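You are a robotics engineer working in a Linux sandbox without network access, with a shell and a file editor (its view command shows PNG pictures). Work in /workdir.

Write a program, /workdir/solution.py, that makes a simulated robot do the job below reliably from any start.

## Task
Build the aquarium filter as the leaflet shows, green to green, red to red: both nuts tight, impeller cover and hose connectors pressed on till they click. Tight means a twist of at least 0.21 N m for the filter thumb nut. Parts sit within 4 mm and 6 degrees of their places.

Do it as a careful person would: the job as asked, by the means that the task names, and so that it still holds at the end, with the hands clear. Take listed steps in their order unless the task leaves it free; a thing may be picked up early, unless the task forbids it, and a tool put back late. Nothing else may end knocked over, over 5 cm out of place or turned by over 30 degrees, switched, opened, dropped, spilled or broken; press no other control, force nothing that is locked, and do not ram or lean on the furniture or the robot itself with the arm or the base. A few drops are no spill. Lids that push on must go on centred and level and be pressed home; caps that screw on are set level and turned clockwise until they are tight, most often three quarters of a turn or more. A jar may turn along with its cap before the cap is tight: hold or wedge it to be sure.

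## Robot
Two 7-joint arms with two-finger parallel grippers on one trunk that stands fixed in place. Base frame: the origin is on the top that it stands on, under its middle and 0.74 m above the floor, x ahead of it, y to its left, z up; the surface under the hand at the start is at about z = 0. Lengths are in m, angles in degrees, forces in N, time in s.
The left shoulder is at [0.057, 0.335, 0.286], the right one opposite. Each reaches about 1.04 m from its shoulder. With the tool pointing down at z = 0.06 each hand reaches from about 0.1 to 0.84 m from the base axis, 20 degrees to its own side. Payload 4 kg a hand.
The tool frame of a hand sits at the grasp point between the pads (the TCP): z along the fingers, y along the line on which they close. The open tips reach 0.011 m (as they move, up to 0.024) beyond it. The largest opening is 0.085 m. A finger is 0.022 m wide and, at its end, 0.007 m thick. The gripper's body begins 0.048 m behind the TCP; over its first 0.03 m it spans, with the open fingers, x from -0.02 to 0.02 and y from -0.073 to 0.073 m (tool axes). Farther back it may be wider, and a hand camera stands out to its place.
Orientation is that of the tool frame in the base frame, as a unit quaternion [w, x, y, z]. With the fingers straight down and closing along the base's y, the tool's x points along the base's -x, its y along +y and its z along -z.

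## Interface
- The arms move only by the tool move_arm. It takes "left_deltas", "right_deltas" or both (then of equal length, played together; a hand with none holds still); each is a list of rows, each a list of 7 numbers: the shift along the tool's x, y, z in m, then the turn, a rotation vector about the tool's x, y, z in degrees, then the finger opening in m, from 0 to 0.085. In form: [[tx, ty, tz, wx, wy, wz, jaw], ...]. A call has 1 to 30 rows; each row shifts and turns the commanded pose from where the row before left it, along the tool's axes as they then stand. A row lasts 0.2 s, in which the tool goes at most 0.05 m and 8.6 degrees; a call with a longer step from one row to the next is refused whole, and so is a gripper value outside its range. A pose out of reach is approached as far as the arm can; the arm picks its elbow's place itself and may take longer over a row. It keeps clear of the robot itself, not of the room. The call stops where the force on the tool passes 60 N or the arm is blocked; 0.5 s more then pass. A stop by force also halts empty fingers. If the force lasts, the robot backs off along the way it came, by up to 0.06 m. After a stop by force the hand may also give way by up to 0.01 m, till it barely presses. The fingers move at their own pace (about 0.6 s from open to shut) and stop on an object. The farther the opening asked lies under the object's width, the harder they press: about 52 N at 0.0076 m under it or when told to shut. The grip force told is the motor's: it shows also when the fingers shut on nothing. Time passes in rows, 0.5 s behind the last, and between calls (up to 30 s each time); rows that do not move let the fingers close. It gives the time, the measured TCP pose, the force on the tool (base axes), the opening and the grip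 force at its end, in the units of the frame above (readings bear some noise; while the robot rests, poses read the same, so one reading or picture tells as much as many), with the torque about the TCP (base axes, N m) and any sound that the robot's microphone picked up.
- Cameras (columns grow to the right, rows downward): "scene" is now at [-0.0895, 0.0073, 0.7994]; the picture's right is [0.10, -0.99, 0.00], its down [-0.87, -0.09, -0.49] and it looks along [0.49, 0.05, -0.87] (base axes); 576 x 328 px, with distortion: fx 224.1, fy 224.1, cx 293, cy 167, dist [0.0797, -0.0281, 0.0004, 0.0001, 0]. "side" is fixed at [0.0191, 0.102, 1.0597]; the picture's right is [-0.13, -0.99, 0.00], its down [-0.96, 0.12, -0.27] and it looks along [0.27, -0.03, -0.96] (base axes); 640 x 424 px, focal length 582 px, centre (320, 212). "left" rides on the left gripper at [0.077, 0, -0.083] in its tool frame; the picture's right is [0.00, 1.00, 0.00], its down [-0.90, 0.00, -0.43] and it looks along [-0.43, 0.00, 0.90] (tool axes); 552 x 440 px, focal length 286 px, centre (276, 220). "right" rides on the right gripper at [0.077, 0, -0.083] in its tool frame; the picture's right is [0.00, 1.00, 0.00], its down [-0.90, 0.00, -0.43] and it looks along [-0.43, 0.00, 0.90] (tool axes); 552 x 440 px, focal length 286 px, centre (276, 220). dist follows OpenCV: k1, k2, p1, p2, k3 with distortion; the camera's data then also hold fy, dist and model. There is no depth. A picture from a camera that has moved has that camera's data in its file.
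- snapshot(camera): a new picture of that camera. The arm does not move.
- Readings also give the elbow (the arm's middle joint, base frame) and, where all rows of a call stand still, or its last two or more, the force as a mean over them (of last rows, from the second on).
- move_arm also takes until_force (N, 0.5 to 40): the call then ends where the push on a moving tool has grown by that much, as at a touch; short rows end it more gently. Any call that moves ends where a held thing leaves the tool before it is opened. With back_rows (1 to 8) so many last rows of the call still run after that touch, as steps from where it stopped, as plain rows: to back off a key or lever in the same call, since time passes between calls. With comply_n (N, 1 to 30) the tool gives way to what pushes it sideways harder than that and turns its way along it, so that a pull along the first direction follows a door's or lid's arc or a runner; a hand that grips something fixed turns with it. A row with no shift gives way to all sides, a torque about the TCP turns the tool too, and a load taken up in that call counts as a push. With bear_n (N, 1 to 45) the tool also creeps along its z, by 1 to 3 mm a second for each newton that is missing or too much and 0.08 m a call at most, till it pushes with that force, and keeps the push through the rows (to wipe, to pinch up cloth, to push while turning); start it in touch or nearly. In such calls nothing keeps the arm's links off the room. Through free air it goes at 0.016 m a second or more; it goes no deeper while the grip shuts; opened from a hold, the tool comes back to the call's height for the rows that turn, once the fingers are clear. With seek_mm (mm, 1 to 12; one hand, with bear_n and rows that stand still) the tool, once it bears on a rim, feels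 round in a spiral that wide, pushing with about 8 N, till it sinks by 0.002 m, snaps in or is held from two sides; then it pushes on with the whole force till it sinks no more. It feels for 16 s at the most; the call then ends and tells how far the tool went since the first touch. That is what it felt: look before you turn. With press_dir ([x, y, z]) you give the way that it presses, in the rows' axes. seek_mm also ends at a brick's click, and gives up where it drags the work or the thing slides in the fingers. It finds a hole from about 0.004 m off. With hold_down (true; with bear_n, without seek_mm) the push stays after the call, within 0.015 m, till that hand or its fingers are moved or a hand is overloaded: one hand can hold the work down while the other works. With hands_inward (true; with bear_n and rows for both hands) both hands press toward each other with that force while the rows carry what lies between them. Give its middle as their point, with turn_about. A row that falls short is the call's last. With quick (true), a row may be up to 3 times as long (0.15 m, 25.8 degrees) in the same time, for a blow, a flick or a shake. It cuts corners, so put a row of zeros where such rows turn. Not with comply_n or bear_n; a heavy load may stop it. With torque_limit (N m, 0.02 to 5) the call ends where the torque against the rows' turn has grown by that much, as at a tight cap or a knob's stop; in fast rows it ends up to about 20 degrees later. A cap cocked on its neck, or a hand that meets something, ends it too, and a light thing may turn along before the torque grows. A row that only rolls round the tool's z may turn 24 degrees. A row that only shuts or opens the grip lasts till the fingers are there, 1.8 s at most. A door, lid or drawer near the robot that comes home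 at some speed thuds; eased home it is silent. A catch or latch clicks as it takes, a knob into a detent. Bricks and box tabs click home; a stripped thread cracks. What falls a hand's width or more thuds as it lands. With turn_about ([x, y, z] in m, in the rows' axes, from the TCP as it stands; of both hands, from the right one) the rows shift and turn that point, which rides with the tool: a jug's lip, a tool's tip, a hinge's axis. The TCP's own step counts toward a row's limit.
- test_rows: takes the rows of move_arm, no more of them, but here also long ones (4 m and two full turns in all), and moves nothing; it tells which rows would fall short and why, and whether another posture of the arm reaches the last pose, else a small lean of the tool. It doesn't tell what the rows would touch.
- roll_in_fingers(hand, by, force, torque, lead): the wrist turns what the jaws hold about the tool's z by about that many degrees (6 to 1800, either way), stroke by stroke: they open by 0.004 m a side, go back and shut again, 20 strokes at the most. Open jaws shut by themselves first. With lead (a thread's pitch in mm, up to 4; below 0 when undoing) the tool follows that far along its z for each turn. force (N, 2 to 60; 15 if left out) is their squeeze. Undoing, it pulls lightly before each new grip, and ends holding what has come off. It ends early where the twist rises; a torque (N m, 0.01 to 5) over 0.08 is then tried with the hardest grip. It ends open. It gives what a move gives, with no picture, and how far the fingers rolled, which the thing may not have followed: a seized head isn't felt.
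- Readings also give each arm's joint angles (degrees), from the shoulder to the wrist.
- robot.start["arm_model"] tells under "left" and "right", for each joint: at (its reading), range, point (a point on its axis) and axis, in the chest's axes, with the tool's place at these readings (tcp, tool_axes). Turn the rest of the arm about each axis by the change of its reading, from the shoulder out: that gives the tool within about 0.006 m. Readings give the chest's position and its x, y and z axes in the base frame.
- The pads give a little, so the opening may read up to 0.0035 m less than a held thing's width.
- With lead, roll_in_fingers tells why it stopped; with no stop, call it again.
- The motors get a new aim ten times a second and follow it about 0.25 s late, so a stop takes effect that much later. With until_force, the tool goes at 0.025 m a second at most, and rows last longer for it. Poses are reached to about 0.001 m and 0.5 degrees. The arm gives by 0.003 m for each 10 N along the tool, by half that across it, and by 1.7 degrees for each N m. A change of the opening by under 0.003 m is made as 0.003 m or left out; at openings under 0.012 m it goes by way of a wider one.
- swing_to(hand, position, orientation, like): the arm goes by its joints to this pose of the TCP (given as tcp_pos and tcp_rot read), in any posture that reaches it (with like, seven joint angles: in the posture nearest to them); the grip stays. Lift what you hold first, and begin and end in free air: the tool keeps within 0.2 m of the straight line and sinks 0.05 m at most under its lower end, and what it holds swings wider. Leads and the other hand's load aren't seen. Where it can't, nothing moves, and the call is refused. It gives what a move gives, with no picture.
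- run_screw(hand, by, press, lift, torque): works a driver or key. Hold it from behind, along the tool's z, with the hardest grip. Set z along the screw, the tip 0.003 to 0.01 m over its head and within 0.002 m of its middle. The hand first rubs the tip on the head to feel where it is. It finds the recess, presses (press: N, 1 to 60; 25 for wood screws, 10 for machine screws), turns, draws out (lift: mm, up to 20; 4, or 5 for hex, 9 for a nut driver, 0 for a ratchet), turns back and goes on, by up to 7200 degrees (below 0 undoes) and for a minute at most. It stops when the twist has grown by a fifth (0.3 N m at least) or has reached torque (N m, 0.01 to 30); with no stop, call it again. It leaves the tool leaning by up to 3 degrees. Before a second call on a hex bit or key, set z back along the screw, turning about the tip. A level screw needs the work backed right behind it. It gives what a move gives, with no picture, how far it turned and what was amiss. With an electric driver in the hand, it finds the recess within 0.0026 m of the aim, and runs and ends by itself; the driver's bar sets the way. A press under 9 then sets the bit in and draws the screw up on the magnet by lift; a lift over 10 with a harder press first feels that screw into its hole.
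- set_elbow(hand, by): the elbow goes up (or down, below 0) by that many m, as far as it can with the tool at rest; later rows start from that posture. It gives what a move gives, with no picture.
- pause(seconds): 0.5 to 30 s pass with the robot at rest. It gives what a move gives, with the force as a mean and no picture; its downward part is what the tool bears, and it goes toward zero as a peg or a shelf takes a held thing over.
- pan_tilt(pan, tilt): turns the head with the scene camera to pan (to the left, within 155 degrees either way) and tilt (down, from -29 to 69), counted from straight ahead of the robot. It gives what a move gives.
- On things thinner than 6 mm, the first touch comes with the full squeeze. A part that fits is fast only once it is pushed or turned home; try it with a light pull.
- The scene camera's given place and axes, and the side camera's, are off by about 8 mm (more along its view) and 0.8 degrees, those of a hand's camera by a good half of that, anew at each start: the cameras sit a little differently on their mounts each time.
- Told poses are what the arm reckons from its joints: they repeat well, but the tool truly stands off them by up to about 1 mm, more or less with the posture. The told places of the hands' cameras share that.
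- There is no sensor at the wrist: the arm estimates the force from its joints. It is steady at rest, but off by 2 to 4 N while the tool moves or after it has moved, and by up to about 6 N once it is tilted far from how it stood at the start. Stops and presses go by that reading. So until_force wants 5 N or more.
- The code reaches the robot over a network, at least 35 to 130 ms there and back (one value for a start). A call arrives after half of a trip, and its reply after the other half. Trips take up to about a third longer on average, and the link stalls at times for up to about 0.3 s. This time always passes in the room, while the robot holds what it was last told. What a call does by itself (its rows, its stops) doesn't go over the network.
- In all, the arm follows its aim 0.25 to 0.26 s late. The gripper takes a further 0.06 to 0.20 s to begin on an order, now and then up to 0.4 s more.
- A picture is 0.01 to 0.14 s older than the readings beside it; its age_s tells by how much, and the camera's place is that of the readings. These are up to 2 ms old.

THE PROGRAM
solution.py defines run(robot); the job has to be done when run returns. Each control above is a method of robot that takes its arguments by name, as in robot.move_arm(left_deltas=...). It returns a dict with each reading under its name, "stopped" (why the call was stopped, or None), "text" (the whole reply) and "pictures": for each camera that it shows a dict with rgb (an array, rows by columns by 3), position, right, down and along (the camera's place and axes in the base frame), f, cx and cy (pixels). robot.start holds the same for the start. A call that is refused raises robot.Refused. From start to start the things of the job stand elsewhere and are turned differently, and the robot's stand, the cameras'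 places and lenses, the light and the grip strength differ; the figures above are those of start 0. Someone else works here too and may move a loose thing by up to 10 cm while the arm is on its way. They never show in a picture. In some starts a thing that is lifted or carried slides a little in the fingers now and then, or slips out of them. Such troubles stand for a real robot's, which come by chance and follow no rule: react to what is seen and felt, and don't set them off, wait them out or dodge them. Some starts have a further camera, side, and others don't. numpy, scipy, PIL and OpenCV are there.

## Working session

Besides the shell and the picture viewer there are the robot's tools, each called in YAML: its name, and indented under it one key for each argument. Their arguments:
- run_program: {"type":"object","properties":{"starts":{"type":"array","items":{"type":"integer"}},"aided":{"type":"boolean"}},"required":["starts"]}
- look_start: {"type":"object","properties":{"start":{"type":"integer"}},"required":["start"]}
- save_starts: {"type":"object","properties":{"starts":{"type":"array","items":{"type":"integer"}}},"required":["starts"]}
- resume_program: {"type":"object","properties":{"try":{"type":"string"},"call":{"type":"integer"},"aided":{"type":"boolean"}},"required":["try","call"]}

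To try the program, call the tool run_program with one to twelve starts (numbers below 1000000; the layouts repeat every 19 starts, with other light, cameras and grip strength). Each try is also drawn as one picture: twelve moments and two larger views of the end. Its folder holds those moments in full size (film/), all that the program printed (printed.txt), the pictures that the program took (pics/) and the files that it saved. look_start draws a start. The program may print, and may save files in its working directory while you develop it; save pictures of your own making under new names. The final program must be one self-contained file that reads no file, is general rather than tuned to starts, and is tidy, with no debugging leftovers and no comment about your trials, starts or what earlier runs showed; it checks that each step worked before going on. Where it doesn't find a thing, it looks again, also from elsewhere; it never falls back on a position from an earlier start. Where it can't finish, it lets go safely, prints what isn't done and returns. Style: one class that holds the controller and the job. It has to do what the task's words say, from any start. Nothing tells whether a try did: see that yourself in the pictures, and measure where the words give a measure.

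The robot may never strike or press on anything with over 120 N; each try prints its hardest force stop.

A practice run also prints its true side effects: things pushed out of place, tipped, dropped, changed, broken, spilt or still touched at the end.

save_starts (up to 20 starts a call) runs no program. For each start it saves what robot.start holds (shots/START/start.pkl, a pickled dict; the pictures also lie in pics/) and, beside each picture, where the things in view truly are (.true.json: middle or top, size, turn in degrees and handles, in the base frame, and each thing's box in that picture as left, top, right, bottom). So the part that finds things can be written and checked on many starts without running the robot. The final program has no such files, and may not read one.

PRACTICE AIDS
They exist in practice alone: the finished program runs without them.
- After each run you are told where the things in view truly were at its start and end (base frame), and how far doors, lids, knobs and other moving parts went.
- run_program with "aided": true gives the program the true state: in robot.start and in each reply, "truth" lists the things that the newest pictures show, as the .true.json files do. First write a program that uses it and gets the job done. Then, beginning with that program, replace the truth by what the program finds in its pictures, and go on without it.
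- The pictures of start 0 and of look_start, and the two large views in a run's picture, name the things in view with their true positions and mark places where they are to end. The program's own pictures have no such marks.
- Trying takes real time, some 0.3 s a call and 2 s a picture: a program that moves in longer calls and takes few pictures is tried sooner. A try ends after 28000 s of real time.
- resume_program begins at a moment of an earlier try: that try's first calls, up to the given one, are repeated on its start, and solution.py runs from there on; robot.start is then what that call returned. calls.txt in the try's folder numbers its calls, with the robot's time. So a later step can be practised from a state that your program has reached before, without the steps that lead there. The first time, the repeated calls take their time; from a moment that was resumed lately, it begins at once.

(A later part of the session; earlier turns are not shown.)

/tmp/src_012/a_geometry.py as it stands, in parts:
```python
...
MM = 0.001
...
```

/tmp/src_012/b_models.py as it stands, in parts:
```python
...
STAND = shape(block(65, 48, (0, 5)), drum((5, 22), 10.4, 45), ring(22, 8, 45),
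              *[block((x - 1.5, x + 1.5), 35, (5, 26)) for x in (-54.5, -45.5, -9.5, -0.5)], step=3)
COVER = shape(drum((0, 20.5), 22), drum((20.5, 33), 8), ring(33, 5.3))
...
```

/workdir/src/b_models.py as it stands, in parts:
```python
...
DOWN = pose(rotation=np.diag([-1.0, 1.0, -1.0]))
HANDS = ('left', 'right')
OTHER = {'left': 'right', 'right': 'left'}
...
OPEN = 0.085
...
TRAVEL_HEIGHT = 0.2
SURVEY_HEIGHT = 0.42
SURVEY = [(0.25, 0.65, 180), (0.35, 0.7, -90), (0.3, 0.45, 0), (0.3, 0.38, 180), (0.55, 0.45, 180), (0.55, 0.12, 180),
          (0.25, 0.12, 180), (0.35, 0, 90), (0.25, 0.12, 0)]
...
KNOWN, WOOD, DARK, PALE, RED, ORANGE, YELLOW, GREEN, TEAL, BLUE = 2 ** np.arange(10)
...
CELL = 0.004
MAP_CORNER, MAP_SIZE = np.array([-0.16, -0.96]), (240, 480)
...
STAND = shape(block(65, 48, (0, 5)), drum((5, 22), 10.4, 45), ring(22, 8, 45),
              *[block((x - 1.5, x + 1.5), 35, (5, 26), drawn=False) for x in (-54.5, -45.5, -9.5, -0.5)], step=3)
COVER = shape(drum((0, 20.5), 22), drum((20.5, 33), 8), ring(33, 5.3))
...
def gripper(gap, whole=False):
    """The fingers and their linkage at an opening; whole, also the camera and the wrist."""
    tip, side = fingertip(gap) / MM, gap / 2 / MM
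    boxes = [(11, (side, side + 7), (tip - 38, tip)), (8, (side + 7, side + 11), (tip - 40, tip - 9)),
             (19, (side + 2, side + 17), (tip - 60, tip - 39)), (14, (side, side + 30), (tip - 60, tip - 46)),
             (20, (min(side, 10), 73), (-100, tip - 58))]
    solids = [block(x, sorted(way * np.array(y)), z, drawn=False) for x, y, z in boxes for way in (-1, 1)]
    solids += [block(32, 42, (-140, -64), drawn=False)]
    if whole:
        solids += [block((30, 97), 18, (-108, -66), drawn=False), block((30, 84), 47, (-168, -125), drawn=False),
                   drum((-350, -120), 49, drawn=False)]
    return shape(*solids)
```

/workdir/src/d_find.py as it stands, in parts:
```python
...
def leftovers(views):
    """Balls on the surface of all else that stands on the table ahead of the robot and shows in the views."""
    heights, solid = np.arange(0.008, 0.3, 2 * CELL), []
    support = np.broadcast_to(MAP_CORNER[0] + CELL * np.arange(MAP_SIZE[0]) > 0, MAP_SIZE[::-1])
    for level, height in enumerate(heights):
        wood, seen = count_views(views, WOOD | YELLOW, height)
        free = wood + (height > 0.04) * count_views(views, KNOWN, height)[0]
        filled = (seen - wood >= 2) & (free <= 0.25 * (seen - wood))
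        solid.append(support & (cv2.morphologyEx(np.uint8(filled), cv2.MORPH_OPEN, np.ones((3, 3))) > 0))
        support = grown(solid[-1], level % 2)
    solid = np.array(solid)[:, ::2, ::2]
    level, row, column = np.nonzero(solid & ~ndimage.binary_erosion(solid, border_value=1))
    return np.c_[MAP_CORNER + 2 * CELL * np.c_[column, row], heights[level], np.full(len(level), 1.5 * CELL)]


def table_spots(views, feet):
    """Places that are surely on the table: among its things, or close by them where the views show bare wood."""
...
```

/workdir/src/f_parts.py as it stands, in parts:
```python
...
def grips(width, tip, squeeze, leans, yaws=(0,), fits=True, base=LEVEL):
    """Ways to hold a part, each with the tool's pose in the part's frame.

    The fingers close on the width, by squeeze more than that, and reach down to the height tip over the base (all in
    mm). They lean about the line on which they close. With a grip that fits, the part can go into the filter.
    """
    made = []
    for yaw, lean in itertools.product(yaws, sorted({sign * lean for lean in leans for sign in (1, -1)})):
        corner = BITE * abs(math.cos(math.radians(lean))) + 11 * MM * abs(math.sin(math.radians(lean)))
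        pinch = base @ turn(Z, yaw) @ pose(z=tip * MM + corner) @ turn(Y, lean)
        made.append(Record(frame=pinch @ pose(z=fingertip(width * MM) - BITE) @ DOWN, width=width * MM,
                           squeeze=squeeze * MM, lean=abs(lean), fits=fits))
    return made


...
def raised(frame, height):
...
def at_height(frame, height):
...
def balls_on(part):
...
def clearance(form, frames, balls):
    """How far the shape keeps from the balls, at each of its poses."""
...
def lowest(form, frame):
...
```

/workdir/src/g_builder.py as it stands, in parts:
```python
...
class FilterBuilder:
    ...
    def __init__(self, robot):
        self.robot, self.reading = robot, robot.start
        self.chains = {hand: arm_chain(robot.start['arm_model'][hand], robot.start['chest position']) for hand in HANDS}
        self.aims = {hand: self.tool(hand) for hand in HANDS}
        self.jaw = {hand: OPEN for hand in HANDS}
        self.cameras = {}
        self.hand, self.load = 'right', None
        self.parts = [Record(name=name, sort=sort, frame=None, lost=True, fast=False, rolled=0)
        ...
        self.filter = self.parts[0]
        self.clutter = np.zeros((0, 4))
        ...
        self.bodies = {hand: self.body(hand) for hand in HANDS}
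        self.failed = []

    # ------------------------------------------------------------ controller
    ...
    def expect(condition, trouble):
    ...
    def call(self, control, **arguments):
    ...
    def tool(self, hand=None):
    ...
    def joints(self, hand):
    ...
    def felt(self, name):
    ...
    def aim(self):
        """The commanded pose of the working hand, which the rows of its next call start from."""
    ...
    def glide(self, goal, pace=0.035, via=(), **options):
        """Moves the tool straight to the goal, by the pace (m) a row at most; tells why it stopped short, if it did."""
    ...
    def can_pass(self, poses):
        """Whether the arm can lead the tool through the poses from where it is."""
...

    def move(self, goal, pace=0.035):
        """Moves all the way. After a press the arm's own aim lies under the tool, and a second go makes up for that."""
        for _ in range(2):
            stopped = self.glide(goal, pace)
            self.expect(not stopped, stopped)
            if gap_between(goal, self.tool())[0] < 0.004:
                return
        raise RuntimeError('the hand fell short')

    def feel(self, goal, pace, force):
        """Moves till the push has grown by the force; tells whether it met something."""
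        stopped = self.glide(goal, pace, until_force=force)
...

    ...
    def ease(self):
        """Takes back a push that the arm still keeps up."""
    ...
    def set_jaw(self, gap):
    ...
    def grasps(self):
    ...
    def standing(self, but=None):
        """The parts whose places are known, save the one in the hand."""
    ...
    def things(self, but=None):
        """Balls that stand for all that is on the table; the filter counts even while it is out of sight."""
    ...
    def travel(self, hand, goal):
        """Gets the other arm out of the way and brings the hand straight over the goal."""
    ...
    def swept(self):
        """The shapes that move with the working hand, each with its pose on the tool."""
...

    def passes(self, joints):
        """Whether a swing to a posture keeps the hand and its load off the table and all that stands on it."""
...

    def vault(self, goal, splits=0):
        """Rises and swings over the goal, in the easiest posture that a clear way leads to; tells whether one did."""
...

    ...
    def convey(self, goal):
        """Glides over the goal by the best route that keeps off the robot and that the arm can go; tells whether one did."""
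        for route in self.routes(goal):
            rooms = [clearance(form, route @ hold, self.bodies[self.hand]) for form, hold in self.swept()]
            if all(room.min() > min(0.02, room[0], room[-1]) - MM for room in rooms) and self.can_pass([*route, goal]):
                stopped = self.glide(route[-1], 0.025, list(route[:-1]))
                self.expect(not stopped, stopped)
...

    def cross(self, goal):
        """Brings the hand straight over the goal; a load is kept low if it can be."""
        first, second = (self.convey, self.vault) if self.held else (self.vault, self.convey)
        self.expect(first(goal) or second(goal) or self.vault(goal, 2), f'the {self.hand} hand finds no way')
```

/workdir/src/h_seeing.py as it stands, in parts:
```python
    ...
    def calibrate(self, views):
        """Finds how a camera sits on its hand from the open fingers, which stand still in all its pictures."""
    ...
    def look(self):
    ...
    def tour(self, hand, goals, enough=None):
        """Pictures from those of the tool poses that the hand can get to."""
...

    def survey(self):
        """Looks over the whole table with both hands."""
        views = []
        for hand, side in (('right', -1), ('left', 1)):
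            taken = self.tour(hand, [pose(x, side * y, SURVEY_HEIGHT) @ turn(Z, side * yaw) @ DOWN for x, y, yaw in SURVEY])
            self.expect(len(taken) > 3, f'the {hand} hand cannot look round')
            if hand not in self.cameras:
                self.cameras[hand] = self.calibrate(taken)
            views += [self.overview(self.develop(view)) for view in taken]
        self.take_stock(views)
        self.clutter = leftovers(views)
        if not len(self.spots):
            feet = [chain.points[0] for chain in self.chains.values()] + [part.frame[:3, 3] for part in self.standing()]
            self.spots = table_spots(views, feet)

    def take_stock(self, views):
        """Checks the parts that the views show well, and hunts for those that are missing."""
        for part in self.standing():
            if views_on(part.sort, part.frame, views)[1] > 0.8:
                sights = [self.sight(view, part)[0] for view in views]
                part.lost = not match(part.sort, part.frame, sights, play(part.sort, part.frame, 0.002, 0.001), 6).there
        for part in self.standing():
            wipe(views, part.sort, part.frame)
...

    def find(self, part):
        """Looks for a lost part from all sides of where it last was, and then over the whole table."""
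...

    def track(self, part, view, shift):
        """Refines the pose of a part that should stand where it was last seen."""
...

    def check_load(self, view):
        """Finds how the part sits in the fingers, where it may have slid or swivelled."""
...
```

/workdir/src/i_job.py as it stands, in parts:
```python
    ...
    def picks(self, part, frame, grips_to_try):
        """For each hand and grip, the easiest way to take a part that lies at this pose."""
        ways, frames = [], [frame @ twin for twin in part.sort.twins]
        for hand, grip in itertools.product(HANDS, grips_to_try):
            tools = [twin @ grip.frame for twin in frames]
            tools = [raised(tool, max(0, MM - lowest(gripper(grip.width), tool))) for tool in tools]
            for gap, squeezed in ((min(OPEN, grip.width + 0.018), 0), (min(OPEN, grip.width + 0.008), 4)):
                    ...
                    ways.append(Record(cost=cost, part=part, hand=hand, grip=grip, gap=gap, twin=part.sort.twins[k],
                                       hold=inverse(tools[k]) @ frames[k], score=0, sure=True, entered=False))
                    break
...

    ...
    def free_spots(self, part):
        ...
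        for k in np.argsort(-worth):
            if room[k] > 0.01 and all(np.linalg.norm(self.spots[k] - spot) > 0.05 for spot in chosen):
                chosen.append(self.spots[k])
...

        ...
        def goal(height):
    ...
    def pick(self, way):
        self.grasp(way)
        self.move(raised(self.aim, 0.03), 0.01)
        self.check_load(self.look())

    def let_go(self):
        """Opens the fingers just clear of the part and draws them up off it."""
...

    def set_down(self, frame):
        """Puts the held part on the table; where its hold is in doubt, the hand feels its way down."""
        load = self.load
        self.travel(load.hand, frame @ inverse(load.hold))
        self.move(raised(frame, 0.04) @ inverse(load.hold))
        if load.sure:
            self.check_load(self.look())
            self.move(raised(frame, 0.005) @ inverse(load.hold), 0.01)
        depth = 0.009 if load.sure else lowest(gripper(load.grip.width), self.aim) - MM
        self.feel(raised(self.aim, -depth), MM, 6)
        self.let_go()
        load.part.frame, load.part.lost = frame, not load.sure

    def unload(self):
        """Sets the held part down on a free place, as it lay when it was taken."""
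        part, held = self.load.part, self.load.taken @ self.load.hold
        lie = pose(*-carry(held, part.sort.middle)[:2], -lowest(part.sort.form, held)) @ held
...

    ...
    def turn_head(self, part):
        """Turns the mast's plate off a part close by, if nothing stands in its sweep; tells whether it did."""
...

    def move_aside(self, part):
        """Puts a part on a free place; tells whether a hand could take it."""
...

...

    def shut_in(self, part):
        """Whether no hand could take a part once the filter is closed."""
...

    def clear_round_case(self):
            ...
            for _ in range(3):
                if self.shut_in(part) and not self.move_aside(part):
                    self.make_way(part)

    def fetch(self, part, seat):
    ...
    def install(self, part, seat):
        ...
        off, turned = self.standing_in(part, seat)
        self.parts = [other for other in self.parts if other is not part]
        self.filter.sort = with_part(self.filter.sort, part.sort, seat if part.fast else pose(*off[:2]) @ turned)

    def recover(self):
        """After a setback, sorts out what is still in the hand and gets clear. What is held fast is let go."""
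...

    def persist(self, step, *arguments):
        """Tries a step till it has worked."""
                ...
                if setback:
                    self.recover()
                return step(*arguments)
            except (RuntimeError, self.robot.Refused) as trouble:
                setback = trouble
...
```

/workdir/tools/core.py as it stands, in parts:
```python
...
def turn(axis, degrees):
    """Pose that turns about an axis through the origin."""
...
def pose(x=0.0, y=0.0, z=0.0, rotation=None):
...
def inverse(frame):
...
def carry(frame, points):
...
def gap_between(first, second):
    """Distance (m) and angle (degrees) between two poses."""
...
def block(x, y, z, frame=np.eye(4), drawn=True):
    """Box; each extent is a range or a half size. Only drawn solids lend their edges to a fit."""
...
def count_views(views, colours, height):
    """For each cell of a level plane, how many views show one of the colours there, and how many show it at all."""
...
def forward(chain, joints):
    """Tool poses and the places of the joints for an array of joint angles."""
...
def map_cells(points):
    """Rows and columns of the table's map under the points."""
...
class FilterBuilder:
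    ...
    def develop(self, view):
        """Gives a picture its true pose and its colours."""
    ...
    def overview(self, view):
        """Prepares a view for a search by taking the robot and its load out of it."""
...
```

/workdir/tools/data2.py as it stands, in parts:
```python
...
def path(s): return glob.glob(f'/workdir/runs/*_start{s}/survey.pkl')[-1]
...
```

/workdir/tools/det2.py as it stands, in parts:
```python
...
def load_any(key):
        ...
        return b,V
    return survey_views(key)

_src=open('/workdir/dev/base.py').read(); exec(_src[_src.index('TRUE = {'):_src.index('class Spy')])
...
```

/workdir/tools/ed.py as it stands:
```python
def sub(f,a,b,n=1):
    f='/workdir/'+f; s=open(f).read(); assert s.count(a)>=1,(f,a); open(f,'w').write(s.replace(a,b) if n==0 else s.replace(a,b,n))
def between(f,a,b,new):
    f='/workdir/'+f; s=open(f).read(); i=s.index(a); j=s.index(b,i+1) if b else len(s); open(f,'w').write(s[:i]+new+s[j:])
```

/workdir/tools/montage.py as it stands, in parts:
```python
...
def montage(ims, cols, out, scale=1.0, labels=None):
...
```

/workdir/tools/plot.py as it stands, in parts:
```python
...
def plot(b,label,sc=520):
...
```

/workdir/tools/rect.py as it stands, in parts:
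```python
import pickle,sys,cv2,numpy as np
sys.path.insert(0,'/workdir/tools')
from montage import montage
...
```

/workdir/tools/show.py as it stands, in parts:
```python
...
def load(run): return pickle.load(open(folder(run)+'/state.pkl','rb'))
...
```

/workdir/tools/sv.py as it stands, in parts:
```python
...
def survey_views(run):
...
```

View /workdir/view/a.png

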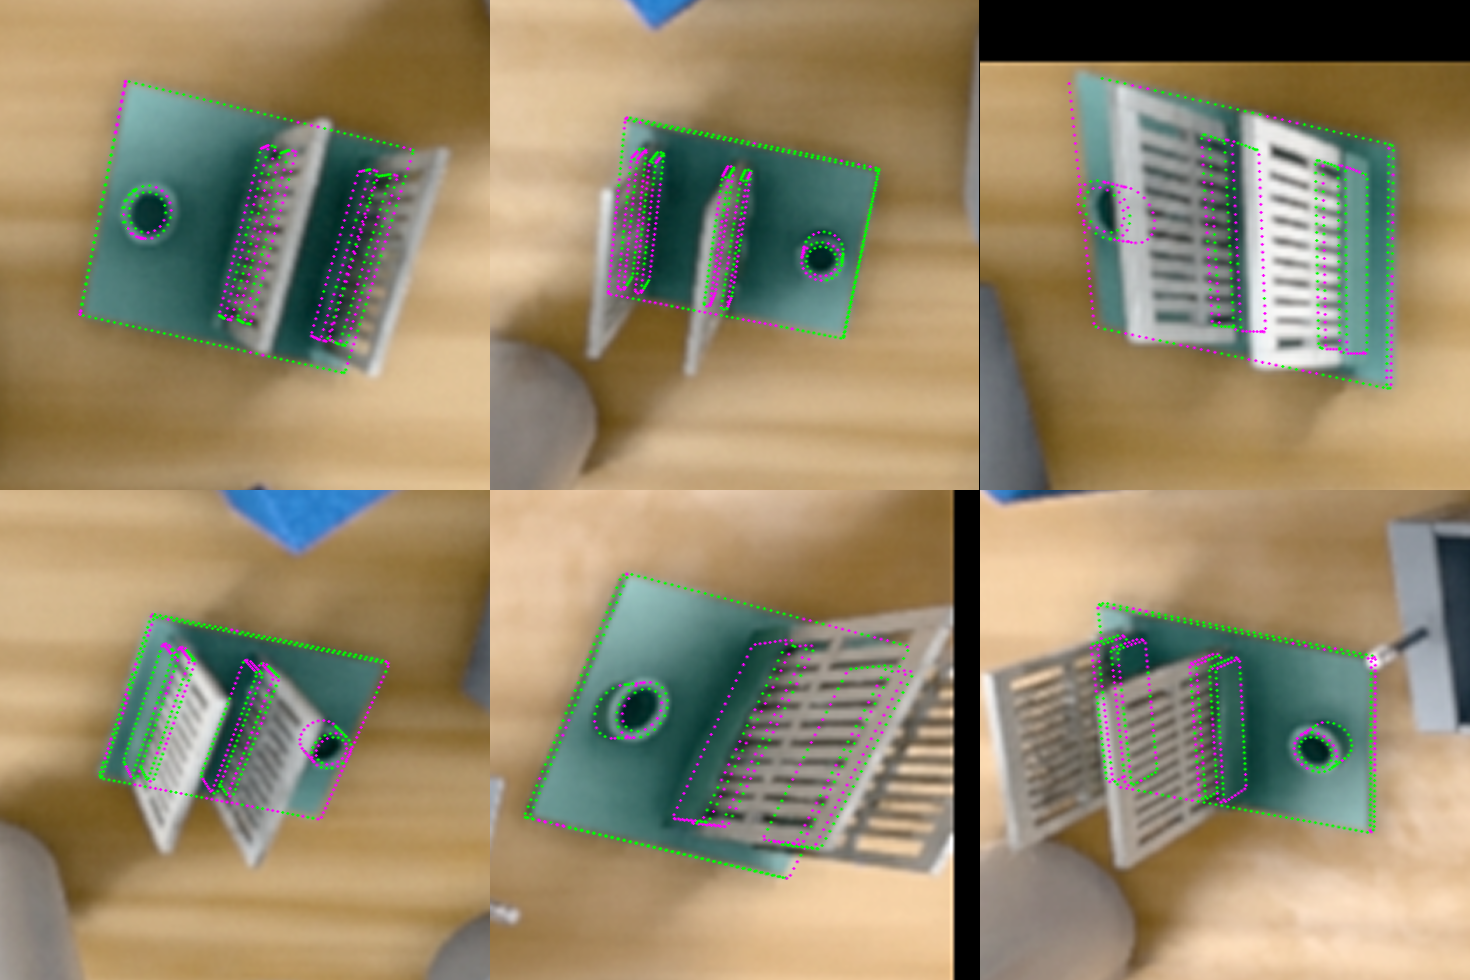

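```bash
cd /workdir && cat > /tmp/e1.py <<'EOF'
import sys; sys.path.insert(0,'/workdir/tools')
from ed import *
sub('src/b_models.py', "35, (5, 26)) for x in", "35, (5, 26), drawn=False) for x in")
sub('tools/det2.py', "    return survey_views(key)", "    return survey_views(key)\n")
EOF
python3 /tmp/e1.py; export OMP_NUM_THREADS=1; (python3 tools/det2.py 017_start87 017_start89 015_start39 015_start53 015_start55 015_start57 015_start79 012_start29 012_start31 012_start33 012_start35 012_start37 & python3 tools/det2.py 012_start30 012_start32 012_start34 012_start36 012_start45 012_start46 012_start60 010_start20 010_start21 010_start23 010_start25 010_start28; wait) 2>&1 | tail -30
```

```text
start87  cas 0.70/1 lid 0.68/1 car 0.72/1 blu 0.79/1 bla 0.66/1 sta 0.59/1 gri 0.71/2 gri 0.71/1 cov 0.70/1 nut 0.80/2 nut 0.76/1 imp 0.52/1 red 0.61/2 gre 0.57/2 31s
start30  cas 0.81/1 lid 0.86/1 car 0.83/1 blu 0.87/1 bla 0.80/1 sta 0.69/1 gri 0.81/2 gri 0.83/2 cov 0.90/1 nut 0.86/1 nut 0.86/1 imp 0.75/1 red 0.82/1 gre 0.79/0 31s
start89  cas 0.71/2 lid 0.82/1 car 0.79/1 blu 0.86/1 bla 0.85/1 sta 0.75/1 gri 0.77/2 gri 0.70/1 cov 0.72/1 nut 0.81/1 nut 0.65/3 imp 0.67/2 red 0.72/2 gre 0.64/3 30s
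start32  cas 0.78/1 lid 0.81/2 car 0.80/1 blu 0.85/1 bla 0.83/1 sta 0.73/1 gri 0.86/2 gri 0.79/1 cov 0.85/1 nut 0.87/2 nut 0.85/1 imp 0.72/1 red 0.76/1 gre 0.70/1 31s
start39  cas 0.72/1 lid 0.69/1 car 0.70/2 blu 0.79/2 bla 0.74/2 sta 0.68/1 gri 0.76/2 gri 0.82/2 cov 0.82/2 nut 0.78/2 nut 0.74/2 imp 0.62/2 red 0.67/2 gre 0.67/1 32s
start34  cas 0.79/1 lid 0.80/2 car 0.79/2 blu 0.84/2 bla 0.84/1 sta 0.76/2 gri 0.83/1 gri 0.83/1 cov 0.85/2 nut 0.83/3 nut 0.80/2 imp 0.81/2 red 0.76/2 gre 0.74/2 33s
start53  cas 0.71/1 lid 0.67/0 car 0.73/1 blu 0.79/1 bla 0.72/1 sta 0.69/1 gri 0.80/3 gri 0.83/2 cov 0.76/2 nut 0.81/2 nut 0.77/1 imp 0.65/1 red 0.67/0 gre 0.64/1 33s
start36  cas 0.78/0 lid 0.84/1 car 0.76/2 blu 0.84/1 bla 0.81/1 sta 0.71/0 gri 0.80/1 gri 0.78/1 cov 0.81/1 nut 0.82/1 nut 0.79/1 imp 0.78/1 red 0.75/1 gre 0.74/1 34s
start55  cas 0.79/0 lid 0.84/0 car 0.79/1 blu 0.86/1 bla 0.85/2 sta 0.72/1 gri 0.87/1 gri 0.89/2 cov 0.84/1 nut 0.84/1 nut 0.80/1 imp 0.81/1 red 0.77/1 gre 0.73/1 33s
start45  cas 0.74/0 lid 0.77/0 car 0.76/1 blu 0.86/1 bla 0.85/1 sta 0.71/2 gri 0.78/1 gri 0.72/2 cov 0.74/1 nut 0.81/2 nut 0.73/1 imp 0.73/1 red 0.68/3 gre 0.62/1 33s
Traceback (most recent call last):
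  File "/workdir/tools/det2.py", line 25, in <module>
    core.hunt=spy; t0=time.process_time(); b.survey(); core.hunt=_hunt; T=truths(V); txt=''
                                           ~~~~~~~~^^
  File "/workdir/tools/core.py", line 1205, in survey
    self.expect(len(taken) > 3, f'the {hand} hand cannot look round')
    ~~~~~~~~~~~^^^^^^^^^^^^^^^^^^^^^^^^^^^^^^^^^^^^^^^^^^^^^^^^^^^^^^
  File "/workdir/tools/core.py", line 907, in expect
    raise RuntimeError(trouble)
RuntimeError: the right hand cannot look round
start57  cas 0.80/3 lid 0.76/2 car 0.79/1 blu 0.84/2 bla 0.84/3 sta 0.75/1 gri 0.84/2 gri 0.82/2 cov 0.85/3 nut 0.79/1 nut 0.77/2 imp 0.78/2 red 0.69/1 gre 0.67/2 33s
start79  cas 0.68/0 lid 0.66/2 car 0.76/0 blu 0.85/1 bla 0.81/1 sta 0.69/1 gri 0.80/1 gri 0.84/2 cov 0.76/1 nut 0.81/1 nut 0.80/1 imp 0.58/2 red 0.62/1 gre 0.62/2 34s
start29  cas 0.76/0 lid 0.79/1 car 0.76/1 blu 0.82/1 bla 0.81/1 sta 0.69/2 gri 0.77/2 gri 0.77/3 cov 0.80/1 nut 0.80/1 nut 0.80/1 imp 0.68/1 red 0.71/1 gre 0.70/0 35s
start31  cas 0.69/1 lid 0.79/1 car 0.70/1 blu 0.79/1 bla 0.66/1 sta 0.65/0 gri 0.76/2 gri 0.69/1 cov 0.79/1 nut 0.86/1 nut 0.80/1 imp 0.61/1 red 0.64/1 gre 0.71/1 36s
start33  cas 0.79/3 lid 0.81/3 car 0.78/2 blu 0.84/1 bla 0.81/2 sta 0.75/1 gri 0.86/2 gri 0.85/1 cov 0.81/1 nut 0.83/2 nut 0.80/2 imp 0.76/1 red 0.72/2 gre 0.71/2 37s
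start35  cas 0.77/0 lid 0.81/1 car 0.71/1 blu 0.80/2 bla 0.76/1 sta 0.71/1 gri 0.81/1 gri 0.74/2 cov 0.83/1 nut 0.81/1 nut 0.80/1 imp 0.73/1 red 0.75/1 gre 0.60/1 36s
start37  cas 0.78/2 lid 0.83/1 car 0.77/2 blu 0.84/2 bla 0.63/4 sta 0.75/1 gri 0.66/2 gri 0.70/2 cov 0.85/1 nut 0.82/1 nut 0.71/1 imp 0.69/2 red 0.78/2 gre 0.75/1 37s
```

```bash
cd /workdir && cat > /tmp/t1.py <<'EOF'
import sys; sys.path.insert(0,'/workdir/tools')
from det2 import *
import matplotlib; matplotlib.use('Agg'); import matplotlib.pyplot as plt
fig,ax=plt.subplots(3,4,figsize=(18,11))
for row,key in enumerate(['017_start86','017_start89','017_start84']):
    b,V=load_any(key); st=show.load(key); b.cameras=st['cameras']; V=[b.overview(b.develop(v)) for v in V]
    t=[t for v in V for t in v.truth if 'aquarium filter leaflet' in t['name']][0]; print(t['centre'],t['yaw'],t['size'])
    H=np.arange(0.004,0.28,0.004); W=np.array([count_views(V,WOOD|YELLOW,h) for h in H])
    for col,dy in enumerate((0.0,0.11)):
        r,c=map_cells(np.array([t['centre'][0],t['centre'][1]+dy])); xs=MAP_CORNER[0]+CELL*np.arange(MAP_SIZE[0])
        wood,seen=W[:,0,r],W[:,1,r]
        a=ax[row,2*col]; im=a.imshow(wood,origin='lower',extent=(xs[0],xs[-1],H[0],H[-1]),vmin=0,vmax=5,cmap='viridis'); a.set_xlim(0.35,0.8)
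        C=st['clutter']; C=C[abs(C[:,1]-t['centre'][1]-dy)<0.005]; a.plot(C[:,0],C[:,2],'r.',ms=3); x=t['centre'][0]; a.plot([x-0.077,x+0.077],[0,0.266],'w')
        a=ax[row,2*col+1]; a.imshow(seen,origin='lower',extent=(xs[0],xs[-1],H[0],H[-1]),vmin=0,vmax=12); a.set_xlim(0.35,0.8)
plt.tight_layout(); plt.savefig('/workdir/view/a.png',dpi=80)
EOF
python3 /tmp/t1.py
```

```text
Traceback (most recent call last):
  File "/tmp/t1.py", line 3, in <module>
    import matplotlib; matplotlib.use('Agg'); import matplotlib.pyplot as plt
    ^^^^^^^^^^^^^^^^^
ModuleNotFoundError: No module named 'matplotlib'
```

View /workdir/view/a.png

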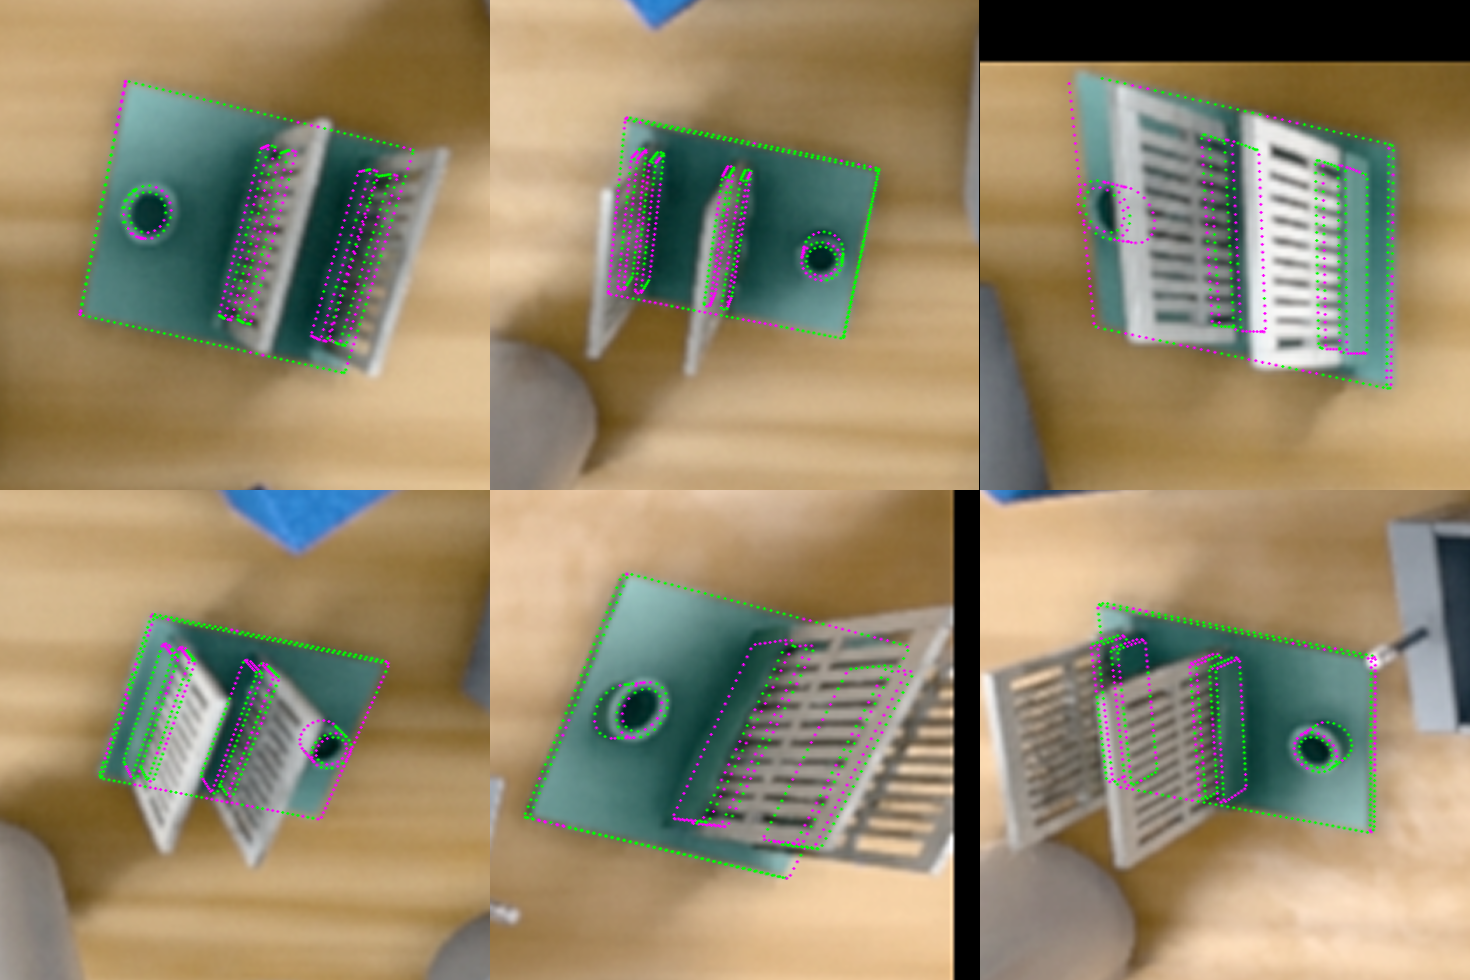

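```bash
cd /workdir && cat > /tmp/t1.py <<'EOF'
import sys; sys.path.insert(0,'/workdir/tools')
from det2 import *
ims=[];lab=[]
for row,key in enumerate(['017_start86','017_start89','017_start84']):
    b,V=load_any(key); st=show.load(key); b.cameras=st['cameras']; V=[b.overview(b.develop(v)) for v in V]
    t=[t for v in V for t in v.truth if 'aquarium filter leaflet' in t['name']][0]; print(t['centre'],t['yaw'],t['size'])
    H=np.arange(0.004,0.28,0.004); W=np.array([count_views(V,WOOD|YELLOW,h) for h in H])
    for col,dy in enumerate((0.0,0.11,-0.12)):
        r,c=map_cells(np.array([t['centre'][0],t['centre'][1]+dy])); c0=int((0.4-MAP_CORNER[0])/CELL)
        wood=W[::-1,0,r,c0:c0+90]; im=cv2.applyColorMap(np.uint8(np.clip(wood*50,0,255)),cv2.COLORMAP_VIRIDIS); im=cv2.resize(im,None,fx=5,fy=5,interpolation=0)
        P=lambda x,z:(int((x-0.4+0.002)/CELL*5),int((0.278-z)/CELL*5))
        C=st['clutter']; C=C[abs(C[:,1]-t['centre'][1]-dy)<0.005]
        for q in C: cv2.circle(im,P(q[0],q[2]),2,(0,0,255),-1)
        x=t['centre'][0]+dy/math.tan(math.radians(t['yaw'])); cv2.line(im,P(x-0.077,0),P(x+0.077,0.266),(255,255,255),1); ims.append(im); lab.append('%s %.2f'%(key[9:],dy))
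montage(ims,3,'/workdir/view/a.png',1,lab)
EOF
python3 /tmp/t1.py
```

```text
[0.587, -0.072, 0.133] -91.0 [0.42, 0.193, 0.265]
[0.625, -0.241, 0.133] -95.0 [0.42, 0.193, 0.265]
[0.579, -0.073, 0.133] -91.0 [0.42, 0.193, 0.265]
```

View /workdir/view/a.png

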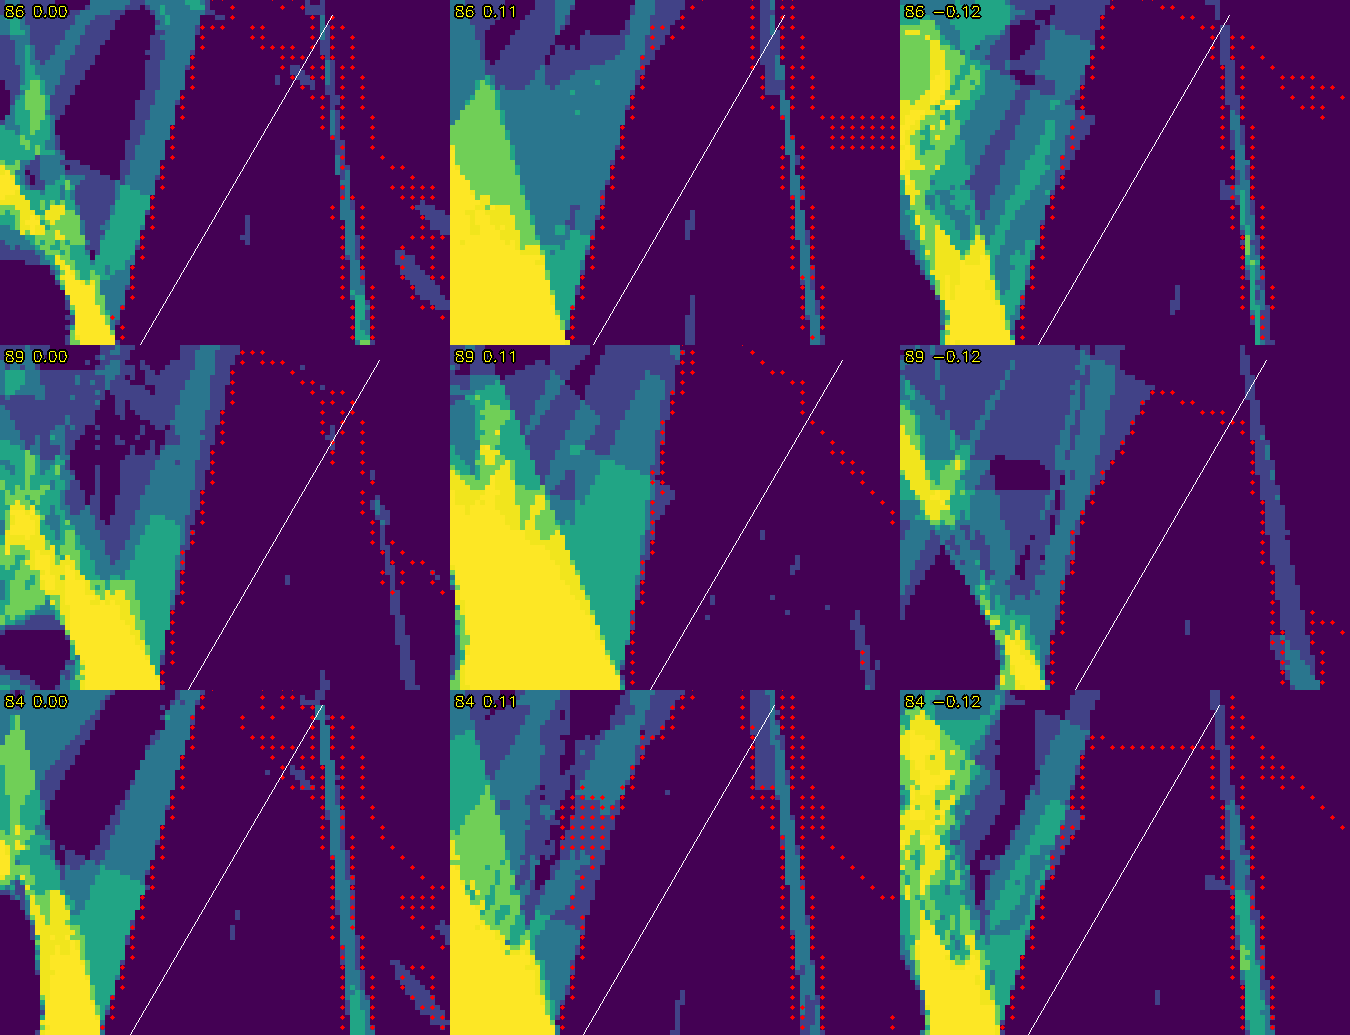

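```bash
cd /workdir && cp -r src /tmp/src_before018 && cat > /tmp/e1.py <<'EOF'
import sys; sys.path.insert(0,'/workdir/tools')
from ed import *
# gripper
between('src/b_models.py', "             (19, (side + 2", "    if whole:", '''             (19, (side + 2, side + 17), (tip - 60, tip - 39)), (14, (side, side + 30), (tip - 60, tip - 46))]
    solids = [block(x, sorted(way * np.array(y)), z, drawn=False) for x, y, z in boxes for way in (-1, 1)]
    solids += [block(20, 73 - share * (42.5 - side), (-100, tip - depth), drawn=False)
               for depth, share in ((58, 0.68), (70, 0.48), (82, 0.3))]
    solids += [block(32, 42, (-140, -64), drawn=False)]
''')
sub('src/d_find.py', "np.full(len(level), 1.5 * CELL)]", "np.full(len(level), CELL)]")
# grips
sub('src/f_parts.py', "squeeze=squeeze * MM, lean=abs(lean), fits=fits))\n    return made\n", '''squeeze=squeeze * MM, lean=abs(lean), fits=fits, rough=False))
    return made


def rough_grips(part):
    """Grips from all round on a part however it lies. It may shift in them, so they only serve to move it."""
    made = []
    for yaw in range(0, 180, 15):
        points = carry(turn(Z, -yaw) @ part.frame, part.sort.skin)
        low, high = points.min(0), points.max(0)
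        base = inverse(part.frame) @ turn(Z, yaw) @ pose(*(low + high)[:2] / 2, max(low[2], high[2] - 0.03))
        width = round((high - low)[1] / MM)
        if width * MM < OPEN - 0.008:
            made += grips(width, 3, width, (0, 20, 40), (0, 180), False, base)
    return [Record(**{**vars(grip), 'rough': True}) for grip in made]
''')
# controller
sub('src/g_builder.py', "        self.failed = []\n", "        self.failed, self.shunned, self.searches = [], [], 0\n")
between('src/g_builder.py', "    def move(self, goal", "    def feel(", '''    def move(self, goal, pace=0.035):
        """Moves all the way, and downward with care. After a press the arm's aim lies under the tool, hence the second go."""
        guard = {'until_force': 12} if goal[2, 3] < self.aim[2, 3] - 0.005 else {}
        for _ in range(2):
            stopped = self.glide(goal, pace, **guard)
            self.expect(not stopped, stopped)
            if gap_between(goal, self.tool())[0] < 0.004:
                return
        raise RuntimeError('the hand fell short')

''')
between('src/g_builder.py', "    def passes(self", "    def vault(", '''    def keeps_off_robot(self, path):
        """Whether hand and load keep clear of the robot on a way, or at least as clear as at its ends."""
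        rooms = (clearance(form, path @ hold, self.bodies[self.hand]) for form, hold in self.swept())
        return all(room.min() > min(0.02, room[0], room[-1]) - MM for room in rooms)

    def passes(self, joints):
        """Whether a swing to a posture keeps hand and load off the table, all that stands on it, and the robot."""
        path, balls = forward(self.chains[self.hand], np.linspace(self.joints(self.hand), joints, 30))[0], self.things()
        return all(min(lowest(form, frame) for frame in path @ hold) > 0.07
                   and clearance(form, path @ hold, balls[balls[:, 2] > 0.04]).min() > 0.03
                   for form, hold in self.swept()) and self.keeps_off_robot(path)

''')
between('src/g_builder.py', "            rooms = [clearance(form, route @ hold", "                stopped = self.glide(route[-1]", '''            if self.keeps_off_robot(route) and self.can_pass([*route, goal]):
''')
between('src/g_builder.py', "    def cross(self", None, '''    def cross(self, goal):
        """Brings the hand straight over the goal, by way of the open room ahead if need be. A load is kept low."""
        def reaches():
            first, second = (self.convey, self.vault) if self.held else (self.vault, self.convey)
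            return first(goal) or second(goal) or self.vault(goal, 2)

        self.expect(reaches() or self.convey(pose(0.35 - self.aim[0, 3]) @ self.aim) and reaches(),
                    f'the {self.hand} hand finds no way')
''')
# seeing
between('src/h_seeing.py', "    def survey(self):", "    def take_stock", '''    def survey(self):
        """Looks over the whole table with both hands, from other places each time."""
        aside = turn(Z, 137 * self.searches)[:2, 0] * 0.06 * (self.searches > 0)
        views, self.searches = [], self.searches + 1
        for hand, side in (('right', -1), ('left', 1)):
            taken = self.tour(hand, [pose(*aside + (x, side * y), SURVEY_HEIGHT) @ turn(Z, side * yaw) @ DOWN for x, y, yaw in SURVEY])
            self.expect(len(taken) > 3, f'the {hand} hand cannot look round')
            if hand not in self.cameras:
                self.cameras[hand] = self.calibrate(taken)
            views += [self.overview(self.develop(view)) for view in taken]
        self.take_stock(views)
        if not self.missing():
            self.clutter = leftovers(views)
        if not len(self.spots):
            feet = [chain.points[0] for chain in self.chains.values()] + [part.frame[:3, 3] for part in self.standing()]
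            self.spots = table_spots(views, feet)

    def missing(self):
        """The parts of the filter that were seen and have gone from there."""
        return [part for part in self.parts if part.lost and part.frame is not None and part.sort.grips]

''')
between('src/h_seeing.py', "    def find(self, part):", "    def track(", '''    def look_round(self, place):
        """Takes stock from all sides of a place."""
        self.searches += 1
        goals = [pose(*place[:2], 0.32) @ turn(Z, yaw + 30 * self.searches) @ pose(-back) @ DOWN
                 for back in (0.04, 0.14, -0.06) for yaw in (0, 180, 90, 270)]
        views = []
        for hand in (self.hand, OTHER[self.hand]):
            views += [self.overview(self.develop(view)) for view in self.tour(hand, goals, 4 - len(views))]
        if views:
            self.take_stock(views)

    def find(self, part):
        """Looks for a lost part where it last was, and then over the whole table."""
        if part.lost and part.frame is not None:
            self.look_round(part.frame[:3, 3])
        if part.lost:
            self.survey()
        self.expect(not part.lost, f'the {part.name} is not to be found')

''')
# job
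between('src/i_job.py', "        ways, frames = [], [frame @ twin", "            tools = [raised(tool, max(0", '''        ways = []
        for hand, grip in itertools.product(HANDS, grips_to_try):
            frames = [frame @ twin for twin in part.sort.twins[:1 if grip.rough else None]]
            tools = [twin @ grip.frame for twin in frames]
''')
sub('src/i_job.py', "score=0, sure=True, entered=False))", "score=0, sure=not grip.rough, entered=False, setbacks=0))")
sub('src/i_job.py', "for spot in chosen):", "for spot in chosen + self.shunned):")
sub('src/i_job.py', """        self.move(raised(self.aim, 0.03), 0.01)
        self.check_load(self.look())
""", """        self.move(raised(self.aim, 0.03), 0.01)
        if way.sure:
            self.check_load(self.look())
""")
between('src/i_job.py', "    def set_down(self", "    def unload(", '''    def set_down(self, frame):
        """Puts the held part on the table; where its hold is in doubt, the hand feels its way down."""
        load = self.load
        self.shunned.append(frame[:2, 3])
        self.travel(load.hand, frame @ inverse(load.hold))
        if load.sure:
            self.move(raised(frame, 0.04) @ inverse(load.hold))
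            self.check_load(self.look())
            self.move(raised(frame, 0.005) @ inverse(load.hold), 0.01)
        depth = 0.009 if load.sure else lowest(gripper(self.felt('finger_gap')), self.aim) - 0.002
        self.feel(raised(self.aim, -depth), MM if load.sure else 0.002, 6)
        self.let_go()
        load.part.frame, load.part.lost = frame, not load.sure
        self.find(load.part)

''')
between('src/i_job.py', "    def move_aside(self", "    def shut_in(", '''    def any_way(self, part):
        """The easiest way to take a part just to move it, if there is one."""
        ways = self.picks(part, part.frame, part.sort.grips) or self.picks(part, part.frame, rough_grips(part))
        return ways[0] if ways else None

    def move_aside(self, part):
        """Puts a part on another, free place; tells whether a hand could take it."""
        way = self.any_way(part)
        if way:
            self.shunned.append(part.frame[:2, 3])
            self.pick(way)
            self.unload()
        return bool(way)

    def blockers(self, part):
        """The fewest of a part's nearest neighbours that have to go before a hand can take it."""
        def apart(other):
            return cdist(balls_on(other), balls_on(part)).min()

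        parts = self.parts
        near = sorted((other for other in self.standing(part) if other.name not in ('case', 'stand', 'grid')), key=apart)[:3]
        for group in [*([other] for other in near), near]:
            self.parts = [other for other in parts if all(other is not gone for gone in group)]
            way, self.parts = self.any_way(part), parts
            if way:
                return group
        return []

    def make_way(self, part):
        """Frees a part that none of its grips gets at: from the mast's plate, by a rough grip, or from a neighbour."""
        freed = self.turn_head(part) or self.move_aside(part) or any(map(self.move_aside, self.blockers(part)))
        self.expect(freed, f'no hand can take the {part.name}')

''')
sub('src/i_job.py', """                if self.shut_in(part) and not self.move_aside(part):
                    self.make_way(part)
""", """                if self.shut_in(part):
                    self.make_way(part)
""")
sub('src/i_job.py', """        self.parts = [other for other in self.parts if other is not part]
        self.filter.sort""", """        self.parts, self.shunned = [other for other in self.parts if other is not part], []
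        self.filter.sort""")
between('src/i_job.py', "    def recover(self):", "    def persist(", '''    def get_clear(self):
        """After a setback, sorts out what is still in the hand and backs off. What is held fast is let go."""
        self.call('pause', seconds=1.0)
        self.aims[self.hand] = self.tool()
        self.ease()
        load = self.held
        if load and not load.part.fast and not self.grasps():
            load.part.frame, load.part.lost, self.load = self.tool() @ load.hold, True, None
        elif load and load.entered:
            load.entered = False
            if load.part.fast or self.glide(raised(self.aim, load.part.sort.entry + 0.01), 0.004, until_force=7):
                self.let_go()
        if not self.held:
            self.glide(at_height(self.aim, max(self.aim[2, 3], TRAVEL_HEIGHT)), 0.015)
            self.set_jaw(OPEN)

    def recover(self):
        """Gets clear, puts down a part whose hold is in doubt or keeps failing, and looks what has changed."""
        self.get_clear()
        if self.load:
            self.load.setbacks += 1
            if self.load.setbacks > 2 or not self.load.sure:
                self.failed.append(self.load)
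                self.unload()
        elif self.cameras.keys() == set(HANDS):
            self.look_round(self.aim[:3, 3])
        for part in self.missing():
            self.find(part)

''')
sub('src/i_job.py', "                self.recover()\n            if self.load:\n                self.unload()", "                self.get_clear()\n            if self.load:\n                self.unload()")
EOF
python3 /tmp/e1.py; grep -n "failed" src/*.py
```

```text
src/g_builder.py:21:        self.failed, self.shunned, self.searches = [], [], 0
src/i_job.py:15:                    cost += 2 * sum(way.hand == hand and way.grip is grip for way in self.failed)
src/i_job.py:87:        self.failed.append(way)
src/i_job.py:104:        self.failed = []
src/i_job.py:427:                self.failed.append(self.load)
```

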